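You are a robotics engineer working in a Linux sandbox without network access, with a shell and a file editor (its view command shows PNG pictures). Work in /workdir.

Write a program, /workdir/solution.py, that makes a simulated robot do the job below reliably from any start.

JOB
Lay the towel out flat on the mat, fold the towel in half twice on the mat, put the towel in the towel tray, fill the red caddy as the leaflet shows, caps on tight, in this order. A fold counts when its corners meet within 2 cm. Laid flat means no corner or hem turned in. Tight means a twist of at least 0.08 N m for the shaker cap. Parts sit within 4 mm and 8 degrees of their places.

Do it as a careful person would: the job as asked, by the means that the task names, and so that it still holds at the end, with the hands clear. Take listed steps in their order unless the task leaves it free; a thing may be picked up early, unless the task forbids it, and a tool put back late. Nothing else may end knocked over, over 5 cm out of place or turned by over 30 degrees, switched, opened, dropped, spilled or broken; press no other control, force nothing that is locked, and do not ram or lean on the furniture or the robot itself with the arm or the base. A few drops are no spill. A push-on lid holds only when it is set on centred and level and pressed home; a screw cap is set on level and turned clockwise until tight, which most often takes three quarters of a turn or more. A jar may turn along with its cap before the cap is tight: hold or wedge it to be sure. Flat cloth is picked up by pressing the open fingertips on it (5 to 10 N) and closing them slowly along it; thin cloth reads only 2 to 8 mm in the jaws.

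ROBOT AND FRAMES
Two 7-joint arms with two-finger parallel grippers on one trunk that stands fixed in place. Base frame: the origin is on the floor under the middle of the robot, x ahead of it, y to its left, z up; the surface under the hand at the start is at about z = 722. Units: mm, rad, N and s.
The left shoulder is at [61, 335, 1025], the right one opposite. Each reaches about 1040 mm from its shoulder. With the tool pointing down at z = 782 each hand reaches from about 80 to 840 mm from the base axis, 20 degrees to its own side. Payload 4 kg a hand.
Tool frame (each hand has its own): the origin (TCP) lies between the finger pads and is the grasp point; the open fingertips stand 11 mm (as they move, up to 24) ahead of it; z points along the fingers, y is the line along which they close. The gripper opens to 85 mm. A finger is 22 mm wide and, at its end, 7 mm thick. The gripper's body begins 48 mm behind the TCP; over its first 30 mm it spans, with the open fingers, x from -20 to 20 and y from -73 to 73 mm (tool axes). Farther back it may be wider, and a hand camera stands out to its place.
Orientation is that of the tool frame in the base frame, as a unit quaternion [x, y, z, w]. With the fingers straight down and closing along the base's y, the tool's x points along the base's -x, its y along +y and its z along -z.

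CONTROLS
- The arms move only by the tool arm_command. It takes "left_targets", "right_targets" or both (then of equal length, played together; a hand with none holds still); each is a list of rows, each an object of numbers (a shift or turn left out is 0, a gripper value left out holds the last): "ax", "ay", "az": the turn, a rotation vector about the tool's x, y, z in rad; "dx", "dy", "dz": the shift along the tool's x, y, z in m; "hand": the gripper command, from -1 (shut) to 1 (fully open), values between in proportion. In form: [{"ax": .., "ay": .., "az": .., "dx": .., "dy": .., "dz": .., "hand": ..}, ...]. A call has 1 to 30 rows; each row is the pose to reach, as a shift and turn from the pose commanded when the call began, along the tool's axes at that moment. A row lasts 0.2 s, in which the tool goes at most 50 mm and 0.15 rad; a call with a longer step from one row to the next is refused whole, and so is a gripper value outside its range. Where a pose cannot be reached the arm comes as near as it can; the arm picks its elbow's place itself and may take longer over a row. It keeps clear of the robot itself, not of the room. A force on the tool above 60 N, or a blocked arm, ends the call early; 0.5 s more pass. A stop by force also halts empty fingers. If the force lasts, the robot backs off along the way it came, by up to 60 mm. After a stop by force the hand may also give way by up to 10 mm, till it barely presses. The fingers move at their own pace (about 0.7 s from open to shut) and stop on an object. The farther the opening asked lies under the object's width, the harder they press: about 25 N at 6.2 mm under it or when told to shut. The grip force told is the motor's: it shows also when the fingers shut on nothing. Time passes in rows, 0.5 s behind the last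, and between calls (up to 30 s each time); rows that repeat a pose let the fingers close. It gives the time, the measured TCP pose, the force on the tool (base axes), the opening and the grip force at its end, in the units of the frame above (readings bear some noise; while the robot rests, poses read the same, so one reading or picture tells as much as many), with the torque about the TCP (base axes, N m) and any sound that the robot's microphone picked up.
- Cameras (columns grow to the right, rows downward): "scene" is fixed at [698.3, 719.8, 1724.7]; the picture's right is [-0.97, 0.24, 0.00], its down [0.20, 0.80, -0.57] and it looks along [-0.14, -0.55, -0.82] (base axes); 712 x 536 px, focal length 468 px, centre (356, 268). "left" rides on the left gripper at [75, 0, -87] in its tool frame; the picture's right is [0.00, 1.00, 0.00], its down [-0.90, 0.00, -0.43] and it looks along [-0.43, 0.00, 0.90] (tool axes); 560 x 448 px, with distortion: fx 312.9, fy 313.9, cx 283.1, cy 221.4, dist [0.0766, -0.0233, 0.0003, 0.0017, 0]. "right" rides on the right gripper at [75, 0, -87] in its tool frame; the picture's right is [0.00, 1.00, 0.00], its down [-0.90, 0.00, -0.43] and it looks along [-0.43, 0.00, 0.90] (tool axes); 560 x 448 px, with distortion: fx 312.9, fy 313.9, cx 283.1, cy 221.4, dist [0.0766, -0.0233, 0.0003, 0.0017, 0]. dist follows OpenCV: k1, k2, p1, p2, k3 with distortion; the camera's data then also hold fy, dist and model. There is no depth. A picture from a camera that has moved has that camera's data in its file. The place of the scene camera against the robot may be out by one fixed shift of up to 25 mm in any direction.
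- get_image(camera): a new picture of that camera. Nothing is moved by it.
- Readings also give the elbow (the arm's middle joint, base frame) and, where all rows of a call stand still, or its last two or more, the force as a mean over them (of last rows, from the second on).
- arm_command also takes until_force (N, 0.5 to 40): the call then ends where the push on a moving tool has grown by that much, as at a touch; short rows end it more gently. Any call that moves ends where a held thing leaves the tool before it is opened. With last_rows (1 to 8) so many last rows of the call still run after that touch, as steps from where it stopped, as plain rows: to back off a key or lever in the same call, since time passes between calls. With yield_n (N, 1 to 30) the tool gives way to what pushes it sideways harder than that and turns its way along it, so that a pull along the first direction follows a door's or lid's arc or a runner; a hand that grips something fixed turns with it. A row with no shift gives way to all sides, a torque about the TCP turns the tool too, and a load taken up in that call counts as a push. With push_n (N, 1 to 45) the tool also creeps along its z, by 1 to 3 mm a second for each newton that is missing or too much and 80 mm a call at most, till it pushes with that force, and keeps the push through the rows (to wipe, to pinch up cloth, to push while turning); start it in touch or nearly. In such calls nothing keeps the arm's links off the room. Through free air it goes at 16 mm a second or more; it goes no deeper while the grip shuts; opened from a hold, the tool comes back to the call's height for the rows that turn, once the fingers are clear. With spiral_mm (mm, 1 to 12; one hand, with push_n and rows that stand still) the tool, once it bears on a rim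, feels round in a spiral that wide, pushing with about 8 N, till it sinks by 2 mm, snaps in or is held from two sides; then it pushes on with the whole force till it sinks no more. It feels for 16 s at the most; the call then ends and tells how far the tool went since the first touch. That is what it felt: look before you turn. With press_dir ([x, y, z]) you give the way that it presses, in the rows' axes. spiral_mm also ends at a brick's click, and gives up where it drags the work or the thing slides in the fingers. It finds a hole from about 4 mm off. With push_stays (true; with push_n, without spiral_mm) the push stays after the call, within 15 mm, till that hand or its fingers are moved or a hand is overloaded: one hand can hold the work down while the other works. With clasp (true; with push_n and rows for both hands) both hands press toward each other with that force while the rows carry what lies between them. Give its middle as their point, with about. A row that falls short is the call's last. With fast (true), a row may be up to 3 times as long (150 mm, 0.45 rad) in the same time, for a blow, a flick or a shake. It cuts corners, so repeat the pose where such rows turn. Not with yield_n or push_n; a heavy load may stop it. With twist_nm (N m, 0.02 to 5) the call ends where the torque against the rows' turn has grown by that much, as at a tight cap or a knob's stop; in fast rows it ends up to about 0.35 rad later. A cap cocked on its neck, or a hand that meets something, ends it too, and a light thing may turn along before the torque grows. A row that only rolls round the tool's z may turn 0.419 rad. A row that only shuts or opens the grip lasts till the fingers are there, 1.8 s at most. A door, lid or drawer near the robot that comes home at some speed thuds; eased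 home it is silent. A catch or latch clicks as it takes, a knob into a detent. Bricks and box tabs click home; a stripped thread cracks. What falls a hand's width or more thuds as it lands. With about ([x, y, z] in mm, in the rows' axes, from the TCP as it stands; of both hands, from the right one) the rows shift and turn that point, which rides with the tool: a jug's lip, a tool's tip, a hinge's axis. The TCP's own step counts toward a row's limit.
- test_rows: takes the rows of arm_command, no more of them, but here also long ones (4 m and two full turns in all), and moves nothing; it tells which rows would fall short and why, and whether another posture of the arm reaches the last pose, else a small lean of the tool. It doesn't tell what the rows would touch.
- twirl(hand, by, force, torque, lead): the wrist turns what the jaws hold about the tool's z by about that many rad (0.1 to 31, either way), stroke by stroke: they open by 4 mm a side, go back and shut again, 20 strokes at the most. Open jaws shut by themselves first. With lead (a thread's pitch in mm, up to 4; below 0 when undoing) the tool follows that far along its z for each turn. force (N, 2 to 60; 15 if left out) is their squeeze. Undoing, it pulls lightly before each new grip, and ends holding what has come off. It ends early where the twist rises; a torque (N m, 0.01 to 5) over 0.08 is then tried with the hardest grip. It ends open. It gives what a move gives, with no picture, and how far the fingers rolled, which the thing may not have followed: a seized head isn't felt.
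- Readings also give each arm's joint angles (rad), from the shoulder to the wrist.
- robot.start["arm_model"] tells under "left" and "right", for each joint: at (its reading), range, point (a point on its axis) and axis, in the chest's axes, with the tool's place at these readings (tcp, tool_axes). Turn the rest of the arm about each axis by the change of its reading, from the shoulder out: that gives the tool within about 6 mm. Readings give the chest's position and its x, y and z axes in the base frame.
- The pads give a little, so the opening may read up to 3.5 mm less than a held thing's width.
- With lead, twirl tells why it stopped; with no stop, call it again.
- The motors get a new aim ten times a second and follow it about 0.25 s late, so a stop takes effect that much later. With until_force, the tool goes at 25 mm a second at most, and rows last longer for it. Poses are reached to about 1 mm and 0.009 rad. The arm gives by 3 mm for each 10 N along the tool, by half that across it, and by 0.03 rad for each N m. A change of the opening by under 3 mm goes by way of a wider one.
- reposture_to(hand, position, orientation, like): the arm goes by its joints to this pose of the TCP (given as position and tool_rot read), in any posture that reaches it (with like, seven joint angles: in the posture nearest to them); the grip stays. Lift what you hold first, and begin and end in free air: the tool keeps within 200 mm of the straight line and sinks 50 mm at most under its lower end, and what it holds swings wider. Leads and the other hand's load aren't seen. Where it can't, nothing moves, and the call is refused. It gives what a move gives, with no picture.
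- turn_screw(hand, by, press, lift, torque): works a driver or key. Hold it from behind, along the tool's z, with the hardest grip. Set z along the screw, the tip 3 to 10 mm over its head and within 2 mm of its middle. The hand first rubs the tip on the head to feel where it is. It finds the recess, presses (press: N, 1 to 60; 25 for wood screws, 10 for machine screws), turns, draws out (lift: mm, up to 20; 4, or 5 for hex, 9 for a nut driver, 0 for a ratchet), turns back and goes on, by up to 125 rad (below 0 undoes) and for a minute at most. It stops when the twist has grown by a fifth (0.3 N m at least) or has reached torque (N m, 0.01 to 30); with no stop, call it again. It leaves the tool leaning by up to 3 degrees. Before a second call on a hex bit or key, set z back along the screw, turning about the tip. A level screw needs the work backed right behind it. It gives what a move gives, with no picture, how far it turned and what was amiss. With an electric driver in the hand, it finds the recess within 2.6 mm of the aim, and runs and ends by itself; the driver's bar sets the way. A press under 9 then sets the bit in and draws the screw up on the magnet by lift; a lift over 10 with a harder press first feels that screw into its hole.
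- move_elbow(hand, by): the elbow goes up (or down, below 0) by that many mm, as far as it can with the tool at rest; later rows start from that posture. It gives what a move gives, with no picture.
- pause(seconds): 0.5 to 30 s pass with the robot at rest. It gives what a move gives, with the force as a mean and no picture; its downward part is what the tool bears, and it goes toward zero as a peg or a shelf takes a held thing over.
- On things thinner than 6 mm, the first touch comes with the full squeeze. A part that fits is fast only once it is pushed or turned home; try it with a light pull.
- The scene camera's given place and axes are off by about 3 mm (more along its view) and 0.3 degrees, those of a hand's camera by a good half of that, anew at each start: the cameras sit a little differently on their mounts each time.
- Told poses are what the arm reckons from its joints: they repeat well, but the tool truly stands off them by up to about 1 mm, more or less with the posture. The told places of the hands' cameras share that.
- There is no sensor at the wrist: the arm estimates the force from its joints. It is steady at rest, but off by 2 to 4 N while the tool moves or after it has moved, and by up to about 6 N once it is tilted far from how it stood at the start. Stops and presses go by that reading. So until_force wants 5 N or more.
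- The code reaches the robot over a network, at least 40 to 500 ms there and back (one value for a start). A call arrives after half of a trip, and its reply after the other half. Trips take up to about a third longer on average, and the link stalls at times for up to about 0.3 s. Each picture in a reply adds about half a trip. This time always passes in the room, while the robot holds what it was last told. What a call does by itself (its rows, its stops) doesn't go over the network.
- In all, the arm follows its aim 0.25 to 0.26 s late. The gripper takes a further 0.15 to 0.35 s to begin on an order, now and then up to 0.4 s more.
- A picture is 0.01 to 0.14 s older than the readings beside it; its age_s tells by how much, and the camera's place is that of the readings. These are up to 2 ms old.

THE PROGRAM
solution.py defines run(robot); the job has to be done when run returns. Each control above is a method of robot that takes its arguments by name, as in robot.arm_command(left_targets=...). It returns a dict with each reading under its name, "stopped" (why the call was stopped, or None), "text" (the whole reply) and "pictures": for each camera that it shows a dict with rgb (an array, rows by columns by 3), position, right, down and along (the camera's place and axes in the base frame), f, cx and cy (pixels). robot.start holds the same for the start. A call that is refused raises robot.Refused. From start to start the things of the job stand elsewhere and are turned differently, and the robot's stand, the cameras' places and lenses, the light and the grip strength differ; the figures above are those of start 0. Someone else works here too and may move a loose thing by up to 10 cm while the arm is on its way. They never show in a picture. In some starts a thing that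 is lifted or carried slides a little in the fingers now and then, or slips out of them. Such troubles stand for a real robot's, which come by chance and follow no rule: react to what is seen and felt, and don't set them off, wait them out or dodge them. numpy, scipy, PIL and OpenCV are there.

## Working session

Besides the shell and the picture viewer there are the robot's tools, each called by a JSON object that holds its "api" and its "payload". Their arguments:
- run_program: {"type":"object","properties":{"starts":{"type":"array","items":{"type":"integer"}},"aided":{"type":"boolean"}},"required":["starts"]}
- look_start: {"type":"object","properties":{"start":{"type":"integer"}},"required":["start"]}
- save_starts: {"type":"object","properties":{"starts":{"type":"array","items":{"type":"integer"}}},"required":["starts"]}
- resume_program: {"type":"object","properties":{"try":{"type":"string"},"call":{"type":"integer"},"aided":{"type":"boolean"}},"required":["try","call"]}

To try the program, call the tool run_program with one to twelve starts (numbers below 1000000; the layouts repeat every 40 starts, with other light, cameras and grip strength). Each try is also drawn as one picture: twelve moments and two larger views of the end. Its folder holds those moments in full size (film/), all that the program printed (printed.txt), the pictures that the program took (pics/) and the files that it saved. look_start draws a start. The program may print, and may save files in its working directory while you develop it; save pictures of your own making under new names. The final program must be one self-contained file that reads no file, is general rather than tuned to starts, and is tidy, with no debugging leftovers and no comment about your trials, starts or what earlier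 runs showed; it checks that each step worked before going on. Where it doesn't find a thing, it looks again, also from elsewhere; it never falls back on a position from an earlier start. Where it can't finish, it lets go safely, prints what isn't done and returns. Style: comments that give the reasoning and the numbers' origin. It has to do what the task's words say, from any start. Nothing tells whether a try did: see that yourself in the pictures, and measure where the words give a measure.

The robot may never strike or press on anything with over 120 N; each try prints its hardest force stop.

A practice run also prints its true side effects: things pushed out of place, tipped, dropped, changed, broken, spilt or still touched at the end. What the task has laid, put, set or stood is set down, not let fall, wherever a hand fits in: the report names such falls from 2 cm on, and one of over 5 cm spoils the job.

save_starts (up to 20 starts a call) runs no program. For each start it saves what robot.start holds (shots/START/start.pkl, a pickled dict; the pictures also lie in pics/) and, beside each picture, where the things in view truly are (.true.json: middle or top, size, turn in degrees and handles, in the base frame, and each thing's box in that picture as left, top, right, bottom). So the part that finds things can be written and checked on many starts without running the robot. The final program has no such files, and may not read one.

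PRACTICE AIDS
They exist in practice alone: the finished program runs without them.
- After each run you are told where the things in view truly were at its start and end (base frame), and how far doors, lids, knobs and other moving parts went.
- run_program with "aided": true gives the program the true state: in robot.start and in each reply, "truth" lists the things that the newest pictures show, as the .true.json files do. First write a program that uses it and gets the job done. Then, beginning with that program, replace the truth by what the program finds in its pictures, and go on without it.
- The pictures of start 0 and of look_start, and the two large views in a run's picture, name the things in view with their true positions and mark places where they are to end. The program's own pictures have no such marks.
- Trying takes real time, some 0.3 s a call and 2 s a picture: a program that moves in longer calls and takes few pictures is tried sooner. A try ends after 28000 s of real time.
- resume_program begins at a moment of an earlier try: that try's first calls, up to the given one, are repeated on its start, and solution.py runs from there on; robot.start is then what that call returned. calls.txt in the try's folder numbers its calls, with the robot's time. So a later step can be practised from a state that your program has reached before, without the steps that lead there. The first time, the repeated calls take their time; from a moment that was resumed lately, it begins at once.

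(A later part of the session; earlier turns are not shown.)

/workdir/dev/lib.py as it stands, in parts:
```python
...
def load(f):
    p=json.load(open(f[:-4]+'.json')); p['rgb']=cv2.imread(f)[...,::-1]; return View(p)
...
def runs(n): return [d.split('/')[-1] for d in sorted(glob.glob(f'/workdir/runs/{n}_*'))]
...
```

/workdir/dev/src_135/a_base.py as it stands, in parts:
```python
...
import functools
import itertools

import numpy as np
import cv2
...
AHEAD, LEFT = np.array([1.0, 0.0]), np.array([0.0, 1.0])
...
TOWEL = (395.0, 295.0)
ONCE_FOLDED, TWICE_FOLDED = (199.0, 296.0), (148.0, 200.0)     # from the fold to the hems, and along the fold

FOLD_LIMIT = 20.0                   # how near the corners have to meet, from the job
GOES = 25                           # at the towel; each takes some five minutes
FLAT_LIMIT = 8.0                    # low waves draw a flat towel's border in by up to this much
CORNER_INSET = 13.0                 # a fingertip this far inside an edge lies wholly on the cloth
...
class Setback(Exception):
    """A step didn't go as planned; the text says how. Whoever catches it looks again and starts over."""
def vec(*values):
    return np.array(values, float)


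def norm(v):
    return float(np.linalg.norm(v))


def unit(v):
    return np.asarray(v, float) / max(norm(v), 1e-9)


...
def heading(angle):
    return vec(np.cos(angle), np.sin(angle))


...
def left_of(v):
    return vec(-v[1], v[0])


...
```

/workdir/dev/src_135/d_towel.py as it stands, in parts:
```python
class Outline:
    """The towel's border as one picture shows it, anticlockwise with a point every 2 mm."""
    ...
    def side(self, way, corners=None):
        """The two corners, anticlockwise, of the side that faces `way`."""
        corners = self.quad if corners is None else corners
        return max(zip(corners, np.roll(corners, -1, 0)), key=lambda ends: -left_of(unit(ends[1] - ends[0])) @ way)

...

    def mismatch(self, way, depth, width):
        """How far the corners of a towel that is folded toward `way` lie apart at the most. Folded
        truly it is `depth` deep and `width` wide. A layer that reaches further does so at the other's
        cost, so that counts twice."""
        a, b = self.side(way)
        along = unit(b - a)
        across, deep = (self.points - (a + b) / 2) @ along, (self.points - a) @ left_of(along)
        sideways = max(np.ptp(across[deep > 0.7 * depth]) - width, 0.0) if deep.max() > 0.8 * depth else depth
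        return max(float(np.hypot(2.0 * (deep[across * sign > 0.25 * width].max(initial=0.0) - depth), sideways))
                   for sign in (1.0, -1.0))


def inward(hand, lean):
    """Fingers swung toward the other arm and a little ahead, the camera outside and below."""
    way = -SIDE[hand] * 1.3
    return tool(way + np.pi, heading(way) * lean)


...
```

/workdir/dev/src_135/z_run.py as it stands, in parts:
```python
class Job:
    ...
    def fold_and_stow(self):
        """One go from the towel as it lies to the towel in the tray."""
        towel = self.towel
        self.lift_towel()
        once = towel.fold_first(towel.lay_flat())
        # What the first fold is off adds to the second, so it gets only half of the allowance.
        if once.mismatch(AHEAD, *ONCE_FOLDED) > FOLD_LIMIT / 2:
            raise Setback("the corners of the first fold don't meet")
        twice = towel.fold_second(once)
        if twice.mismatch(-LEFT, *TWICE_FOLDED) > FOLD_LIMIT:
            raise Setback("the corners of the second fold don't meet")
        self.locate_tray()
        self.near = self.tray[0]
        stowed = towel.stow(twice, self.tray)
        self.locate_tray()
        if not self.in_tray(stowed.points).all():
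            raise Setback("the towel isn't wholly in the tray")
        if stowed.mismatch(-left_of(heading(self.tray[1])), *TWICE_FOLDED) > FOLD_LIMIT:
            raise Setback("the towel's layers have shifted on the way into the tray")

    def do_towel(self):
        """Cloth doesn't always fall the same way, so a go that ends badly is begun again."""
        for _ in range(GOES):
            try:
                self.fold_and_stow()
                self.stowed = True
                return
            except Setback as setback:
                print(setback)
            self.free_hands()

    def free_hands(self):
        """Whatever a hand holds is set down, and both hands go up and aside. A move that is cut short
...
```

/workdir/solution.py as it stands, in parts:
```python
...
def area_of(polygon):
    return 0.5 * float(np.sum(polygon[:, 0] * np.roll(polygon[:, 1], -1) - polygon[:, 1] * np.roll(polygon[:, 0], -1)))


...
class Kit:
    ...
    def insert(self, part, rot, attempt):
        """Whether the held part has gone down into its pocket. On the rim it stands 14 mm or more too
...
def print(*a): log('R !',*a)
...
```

```bash
cd /workdir; python - <<'E'
import re
p='src/d_towel.py'; s=open(p).read()
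i=s.index('    def mismatch(self, way, depth, width):'); j=s.index('def inward(hand, lean):')
new='''    def hem_ends(self, way, depth, width):
        """Of a towel that is folded toward `way`, and folded truly is `depth` deep and `width` wide: the border
        at the two ends of the side opposite the fold, as distances along the fold and away from it."""
        a, b = self.side(way)
        along = unit(b - a)
        points = np.c_[(self.points - (a + b) / 2) @ along, (self.points - a) @ left_of(along)]
        ends = [points[(points[:, 1] > 0.7 * depth) & (points[:, 0] * sign > 0.25 * width)] for sign in (-1.0, 1.0)]
        if not all(len(end) for end in ends):
            raise Setback("the folded towel is out of shape")
        return ends

    def first_fold_gap(self):
        """How far the corners of the first fold lie apart at the most. A half that reaches further
        does so at the other's cost, so that counts twice."""
        depth, width = ONCE_FOLDED
        ends = self.hem_ends(AHEAD, depth, width)
        sideways = max(np.ptp(np.vstack(ends)[:, 0]) - width, 0.0)
        return max(float(np.hypot(2.0 * (end[:, 1].max() - depth), sideways)) for end in ends)

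    def second_fold_gap(self, way):
        """The same after the second fold, which faces `way`. At the far end the layers are joined in pairs,
        which act as two halves. At the near end the four corners lie loose: the shortest layer is hidden,
        about 10 mm within the true depth, and corners that have parted show as two tips."""
        depth, width = TWICE_FOLDED
        loose, joined = self.hem_ends(way, depth, width)
        sideways = max(joined[:, 0].max() - loose[:, 0].min() - width, 0.0)
        tips = [loose[np.argmax(loose @ outward)] for outward in (vec(-1.0, 0.3), vec(-0.3, 1.0))]
        over = loose[:, 1].max() - depth
        return max(float(np.hypot(over + 10.0, sideways)), -2.0 * over, norm(tips[0] - tips[1]),
                   2.0 * abs(joined[:, 1].max() - depth))


'''
s=s[:i]+new+s[j:]; open(p,'w').write(s)
p='src/z_run.py'; s=open(p).read()
s=s.replace('once.mismatch(AHEAD, *ONCE_FOLDED)','once.first_fold_gap()').replace('twice.mismatch(-LEFT, *TWICE_FOLDED)','twice.second_fold_gap(-LEFT)').replace('stowed.mismatch(-left_of(heading(self.tray[1])), *TWICE_FOLDED)','stowed.second_fold_gap(-left_of(heading(self.tray[1])))')
s=s.replace('''        for _ in range(GOES):
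            try:
                self.fold_and_stow()
                self.stowed = True
                return
            except Setback as setback:
                print(setback)
            self.free_hands()
''','''        begun = time.monotonic()
        for _ in range(GOES):
            try:
                self.fold_and_stow()
                self.stowed = True
                return
            except Setback as setback:
                print(setback)
            self.free_hands()
            if time.monotonic() - begun > TOWEL_TIME:
                return
''')
open(p,'w').write(s)
p='src/a_base.py'; s=open(p).read()
s=s.replace('(148.0, 200.0)','(151.0, 200.0)').replace('import itertools\n','import itertools\nimport time\n')
s=s.replace('''GOES = 25                           # at the towel; each takes some five minutes
''','''GOES = 40                           # at the towel; each takes some five minutes
TOWEL_TIME = 22000.0                # s; of the 28000 s allowed, this leaves enough for the caddy
''')
open(p,'w').write(s)
E
cat src/*.py > solution.py; python -m py_compile solution.py && python -m pyflakes solution.py; awk 'length>120' solution.py
cat > /tmp/n2.py <<'E'
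import sys;sys.path.insert(0,'/workdir/dev')
from lib import *
rows=[]
for r in runs('130')+runs('121'):
    try: D=json.load(open(f'runs/{r}/outl.json'))
    except Exception: continue
    for d in D:
        o=Outline.__new__(Outline); o.points=np.array(d['points']); o.middle=o.points.mean(0); o.area=area_of(o.points)
        if d['distance']==380:
            try: print('F1',round(o.first_fold_gap()),end=' ')
            except Setback as e: print(e,end=' ')
        if d['distance']!=330: continue
        C=np.array(d['own']); S=max(norm(a-b) for a in C for b in C); tray=C[:,1].mean()<-150
        try: g=round(o.second_fold_gap(-LEFT),1)
        except Setback: g=-1
        rows.append((round(S),int(tray),g))
print(); print(sorted(rows))
E
python /tmp/n2.py
```

```text
F1 39 F1 6 F1 7 F1 3 F1 4 F1 29 F1 5 F1 5 F1 6 F1 6 F1 2 F1 32 F1 5 F1 9 F1 2 F1 2 F1 4 F1 14 F1 25 F1 22 F1 3 F1 6 F1 4 F1 1 F1 23 F1 5 F1 1 F1 4 F1 5 F1 9 
[(9, 0, 10.6), (10, 0, 10.9), (11, 0, 9.2), (11, 1, 11.7), (11, 1, 14.4), (12, 0, np.float64(15.5)), (12, 0, np.float64(17.4)), (12, 1, np.float64(21.7)), (13, 0, 13.6), (13, 0, 15.0), (13, 1, 15.3), (14, 1, 12.0), (14, 1, 15.1), (16, 0, 16.4), (17, 0, 19.5), (17, 1, 14.7), (17, 1, 20.6), (18, 0, 12.3), (18, 1, 16.5), (20, 0, 10.2), (21, 0, 20.0), (21, 1, 21.2), (22, 0, 13.1), (22, 1, 21.7), (26, 0, 25.2), (26, 1, 29.6), (30, 1, 32.5), (33, 0, 27.6), (34, 0, np.float64(21.6)), (34, 1, 34.7), (35, 1, np.float64(19.3)), (36, 0, 36.5), (36, 0, 39.3), (37, 0, 39.0), (42, 0, 23.0)]
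python3.13: No module named pyflakes
```

```bash
cd /workdir; sed -i 's/(151.0, 200.0)/(151.5, 200.0)/' src/a_base.py; cat src/*.py > solution.py; python -c "import solution; print(solution.TWICE_FOLDED)"; awk 'length>120' solution.py; grep -n "mismatch" solution.py; cp -r src dev/src_136
```

```text
(151.5, 200.0)
```

{"api": "run_program", "payload": {"starts": [1004,1006,1023,1029]}}

```text
start 1004: the program ran to its end; ended at 2366 s after 1244 calls; force stops 0; side effects: none; picture: runs/136_start1004/film.png
truly, at the start (base frame, mm): towel middle [743.0, 161.0, 739.0], its own corners [[709.0, 241.0, 727.0], [805.0, 213.0, 723.0], [844.0, 63.0, 721.0], [584.0, 86.0, 723.0]], 36% lying open; mat top [550.0, 55.0, 722.0], turned -90.0 degrees; tray top [460.0, -340.0, 724.0], turned -90.0 degrees; spill kit caddy middle [356.0, 461.0, 736.0], turned -101.0 degrees; absorber bottle middle [589.0, 585.0, 757.0], turned 124.0 degrees; eyewash bottle middle [516.0, 487.0, 757.0], turned -58.0 degrees; bag roll middle [511.0, 406.0, 755.0], turned 19.0 degrees; test strip tube middle [529.0, 342.0, 750.0], turned -11.0 degrees; hazard tape middle [527.0, 194.0, 731.0], turned -177.0 degrees; glove pack middle [497.0, 280.0, 752.0], turned 106.0 degrees; shaker cap middle [591.0, 501.0, 727.0], turned 173.0 degrees; dust cap middle [695.0, 415.0, 730.0], turned 35.0 degrees
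truly, at the end (base frame, mm): towel middle [479.0, -341.0, 729.0], its own corners [[389.0, -271.0, 732.0], [388.0, -273.0, 725.0], [392.0, -258.0, 725.0], [392.0, -266.0, 727.0]], 26% lying open; mat top [550.0, 55.0, 722.0], turned -90.0 degrees; tray top [460.0, -340.0, 724.0], turned -90.0 degrees; spill kit caddy middle [355.0, 461.0, 736.0], turned -100.0 degrees; absorber bottle middle [393.0, 508.0, 762.0], turned 169.0 degrees; eyewash bottle middle [381.0, 445.0, 762.0], turned -43.0 degrees; bag roll middle [370.0, 395.0, 760.0], turned 64.0 degrees; test strip tube middle [316.0, 400.0, 755.0], turned 4.0 degrees; hazard tape middle [338.0, 525.0, 734.0], turned -132.0 degrees; glove pack middle [325.0, 453.0, 755.0], turned 80.0 degrees; shaker cap middle [393.0, 508.0, 797.0], turned 37.0 degrees; dust cap middle [381.0, 445.0, 800.0], turned 66.0 degrees; towel tray middle [460.0, -340.0, 735.0], turned -90.0 degrees; lockout padlock middle [390.0, -693.0, 755.0], turned -8.0 degrees; pocket lamp middle [473.0, -708.0, 753.0], turned -90.0 degrees
the corners of the second fold don't meet
the hands didn't get to opposite corners
the towel's third corner isn't in view
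the towel doesn't lie flat
the corners of the second fold don't meet
the corners of the second fold don't meet
The job is done.

start 1006: the program ran to its end; ended at 2250 s after 1198 calls; force stops 0; side effects: none; picture: runs/136_start1006/film.png
truly, at the start (base frame, mm): towel middle [781.0, 174.0, 738.0], its own corners [[723.0, 242.0, 723.0], [841.0, 243.0, 726.0], [841.0, 164.0, 750.0], [684.0, 89.0, 723.0]], 28% lying open; mat top [600.0, 5.0, 722.0], turned -90.0 degrees; tray top [510.0, -390.0, 724.0], turned -90.0 degrees; spill kit caddy middle [418.0, 268.0, 738.0], turned 81.0 degrees; absorber bottle middle [660.0, 416.0, 757.0], turned 19.0 degrees; eyewash bottle middle [644.0, 198.0, 759.0], turned 9.0 degrees; bag roll middle [784.0, 383.0, 755.0], turned -175.0 degrees; test strip tube middle [545.0, 391.0, 750.0], turned -157.0 degrees; hazard tape middle [380.0, 467.0, 729.0], turned 16.0 degrees; glove pack middle [550.0, 458.0, 750.0], turned 87.0 degrees; shaker cap middle [577.0, 522.0, 727.0], turned -15.0 degrees; dust cap middle [524.0, 267.0, 732.0], turned -72.0 degrees
truly, at the end (base frame, mm): towel middle [507.0, -391.0, 728.0], its own corners [[406.0, -328.0, 728.0], [405.0, -328.0, 727.0], [405.0, -341.0, 725.0], [411.0, -332.0, 730.0]], 26% lying open; mat top [600.0, 5.0, 722.0], turned -90.0 degrees; tray top [510.0, -390.0, 724.0], turned -90.0 degrees; spill kit caddy middle [419.0, 268.0, 738.0], turned 81.0 degrees; absorber bottle middle [384.0, 222.0, 765.0], turned 19.0 degrees; eyewash bottle middle [394.0, 285.0, 764.0], turned 63.0 degrees; bag roll middle [401.0, 337.0, 761.0], turned -114.0 degrees; test strip tube middle [458.0, 330.0, 756.0], turned -177.0 degrees; hazard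 tape middle [438.0, 205.0, 738.0], turned -28.0 degrees; glove pack middle [449.0, 278.0, 757.0], turned 81.0 degrees; shaker cap middle [384.0, 223.0, 800.0], turned 142.0 degrees; dust cap middle [394.0, 286.0, 802.0], turned -41.0 degrees; towel tray middle [510.0, -390.0, 735.0], turned -90.0 degrees; lockout padlock middle [440.0, -743.0, 755.0], turned -8.0 degrees; pocket lamp middle [523.0, -758.0, 753.0], turned -90.0 degrees
the corners of the second fold don't meet
the corners of the second fold don't meet
the towel doesn't lie flat
the corners of the second fold don't meet
the hands didn't get to opposite corners
the shaker cap slipped out of the fingers
The job is done.

start 1023: the program ran to its end; ended at 7548 s after 3224 calls; force stops 0; side effects: none; picture: runs/136_start1023/film.png
truly, at the start (base frame, mm): towel middle [789.0, 156.0, 739.0], its own corners [[743.0, 204.0, 723.0], [848.0, 224.0, 723.0], [830.0, 122.0, 771.0], [703.0, 41.0, 723.0]], 31% lying open; mat top [600.0, 5.0, 722.0], turned -90.0 degrees; tray top [510.0, -390.0, 724.0], turned -90.0 degrees; spill kit caddy middle [399.0, 285.0, 738.0], turned 92.0 degrees; absorber bottle middle [634.0, 140.0, 759.0], turned -133.0 degrees; eyewash bottle middle [781.0, 315.0, 757.0], turned -73.0 degrees; bag roll middle [714.0, 322.0, 755.0], turned 108.0 degrees; test strip tube middle [560.0, 374.0, 750.0], turned -170.0 degrees; hazard tape middle [646.0, 489.0, 729.0], turned 19.0 degrees; glove pack middle [553.0, 451.0, 750.0], turned 54.0 degrees; shaker cap middle [571.0, 235.0, 729.0], turned -13.0 degrees; dust cap middle [454.0, 447.0, 730.0], turned -149.0 degrees
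truly, at the end (base frame, mm): towel middle [515.0, -385.0, 729.0], its own corners [[424.0, -311.0, 730.0], [428.0, -308.0, 730.0], [426.0, -314.0, 735.0], [422.0, -315.0, 725.0]], 25% lying open; mat top [600.0, 5.0, 722.0], turned -90.0 degrees; tray top [510.0, -390.0, 724.0], turned -90.0 degrees; spill kit caddy middle [400.0, 285.0, 738.0], turned 93.0 degrees; absorber bottle middle [375.0, 232.0, 765.0], turned -101.0 degrees; eyewash bottle middle [373.0, 297.0, 764.0], turned -119.0 degrees; bag roll middle [370.0, 348.0, 761.0], turned 168.0 degrees; test strip tube middle [425.0, 353.0, 755.0], turned -170.0 degrees; hazard tape middle [431.0, 227.0, 737.0], turned -12.0 degrees; glove pack middle [428.0, 301.0, 756.0], turned 93.0 degrees; shaker cap middle [375.0, 233.0, 800.0], turned -160.0 degrees; dust cap middle [373.0, 298.0, 801.0], turned 135.0 degrees; towel tray middle [510.0, -390.0, 735.0], turned -90.0 degrees; lockout padlock middle [440.0, -743.0, 755.0], turned -8.0 degrees
the towel's layers have shifted on the way into the tray
the towel doesn't lie flat
the towel doesn't lie flat
the towel doesn't lie flat
the towel doesn't lie flat
the towel's layers have shifted on the way into the tray
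the towel doesn't lie flat
the towel's layers have shifted on the way into the tray
the towel doesn't lie flat
the towel doesn't lie flat
the towel doesn't lie flat
the towel doesn't lie flat
the towel's layers have shifted on the way into the tray
the towel doesn't lie flat
the towel's layers have shifted on the way into the tray
the towel doesn't lie flat
the towel doesn't lie flat
the towel doesn't lie flat
the towel's third corner isn't in view
the towel's layers have shifted on the way into the tray
the hands didn't get to opposite corners
the towel doesn't lie flat
The job is done.

start 1029: the program ran to its end; ended at 1359 s after 686 calls; force stops 0; side effects: none; picture: runs/136_start1029/film.png
truly, at the start (base frame, mm): towel middle [768.0, 160.0, 740.0], its own corners [[695.0, 198.0, 723.0], [807.0, 236.0, 730.0], [801.0, 160.0, 762.0], [768.0, 30.0, 725.0]], 28% lying open; mat top [600.0, 5.0, 722.0], turned -90.0 degrees; tray top [510.0, -390.0, 724.0], turned -90.0 degrees; spill kit caddy middle [414.0, 403.0, 736.0], turned -90.0 degrees; absorber bottle middle [523.0, 485.0, 757.0], turned -57.0 degrees; eyewash bottle middle [860.0, 489.0, 757.0], turned -163.0 degrees; bag roll middle [735.0, 426.0, 755.0], turned 115.0 degrees; test strip tube middle [768.0, 369.0, 750.0], turned -126.0 degrees; hazard tape middle [544.0, 220.0, 731.0], turned 167.0 degrees; glove pack middle [548.0, 145.0, 752.0], turned 44.0 degrees; shaker cap middle [604.0, 542.0, 727.0], turned 21.0 degrees; dust cap middle [536.0, 361.0, 730.0], turned -115.0 degrees; towel tray middle [510.0, -390.0, 735.0], turned -90.0 degrees
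truly, at the end (base frame, mm): towel middle [515.0, -391.0, 728.0], its own corners [[425.0, -315.0, 727.0], [424.0, -316.0, 725.0], [423.0, -321.0, 725.0], [425.0, -332.0, 742.0]], 25% lying open; mat top [600.0, 5.0, 722.0], turned -90.0 degrees; tray top [510.0, -390.0, 724.0], turned -90.0 degrees; spill kit caddy middle [414.0, 403.0, 736.0], turned -90.0 degrees; absorber bottle middle [443.0, 455.0, 762.0], turned -28.0 degrees; eyewash bottle middle [443.0, 390.0, 762.0], turned -133.0 degrees; bag roll middle [443.0, 339.0, 760.0], turned 55.0 degrees; test strip tube middle [386.0, 336.0, 755.0], turned -94.0 degrees; hazard tape middle [386.0, 462.0, 734.0], turned -163.0 degrees; glove pack middle [386.0, 388.0, 755.0], turned 90.0 degrees; shaker cap middle [443.0, 455.0, 797.0], turned -131.0 degrees; dust cap middle [443.0, 390.0, 800.0], turned -64.0 degrees; towel tray middle [510.0, -390.0, 735.0], turned -90.0 degrees; lockout padlock middle [440.0, -743.0, 755.0], turned -8.0 degrees
the corners of the second fold don't meet
the towel doesn't lie flat
the absorber bottle has moved
The job is done.
```

```bash
cd /workdir; python - <<'E'
import numpy as np
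D={1004:[[389,-271,732],[388,-273,725],[392,-258,725],[392,-266,727]],1006:[[406,-328,728],[405,-328,727],[405,-341,725],[411,-332,730]],1023:[[424,-311,730],[428,-308,730],[426,-314,735],[422,-315,725]],1029:[[425,-315,727],[424,-316,725],[423,-321,725],[425,-332,742]]}
for k,C in D.items():
    C=np.array(C,float); d=C[:,None]-C
    print(k,'3D',np.linalg.norm(d,axis=2).max().round(1),'plan',np.linalg.norm(d[...,:2],axis=2).max().round(1))
E
cat src/*.py | cmp - solution.py && echo same
```

```text
1004 3D 15.5 plan 15.5
1006 3D 13.4 plan 13.0
1023 3D 10.8 plan 9.2
1029 3D 23.4 plan 17.0
same
```

View /workdir/runs/136_start1029/film.png

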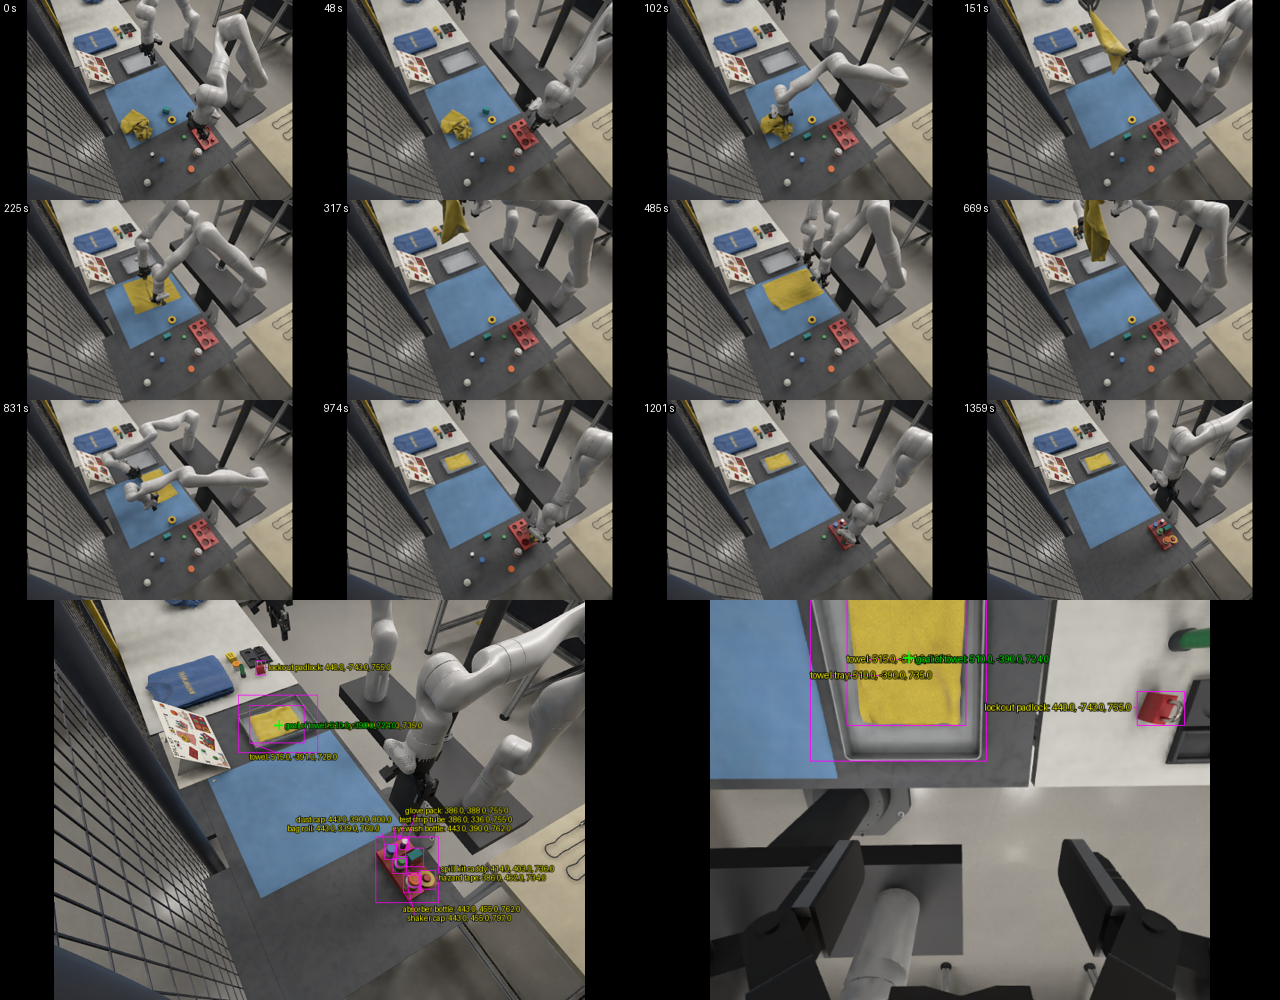

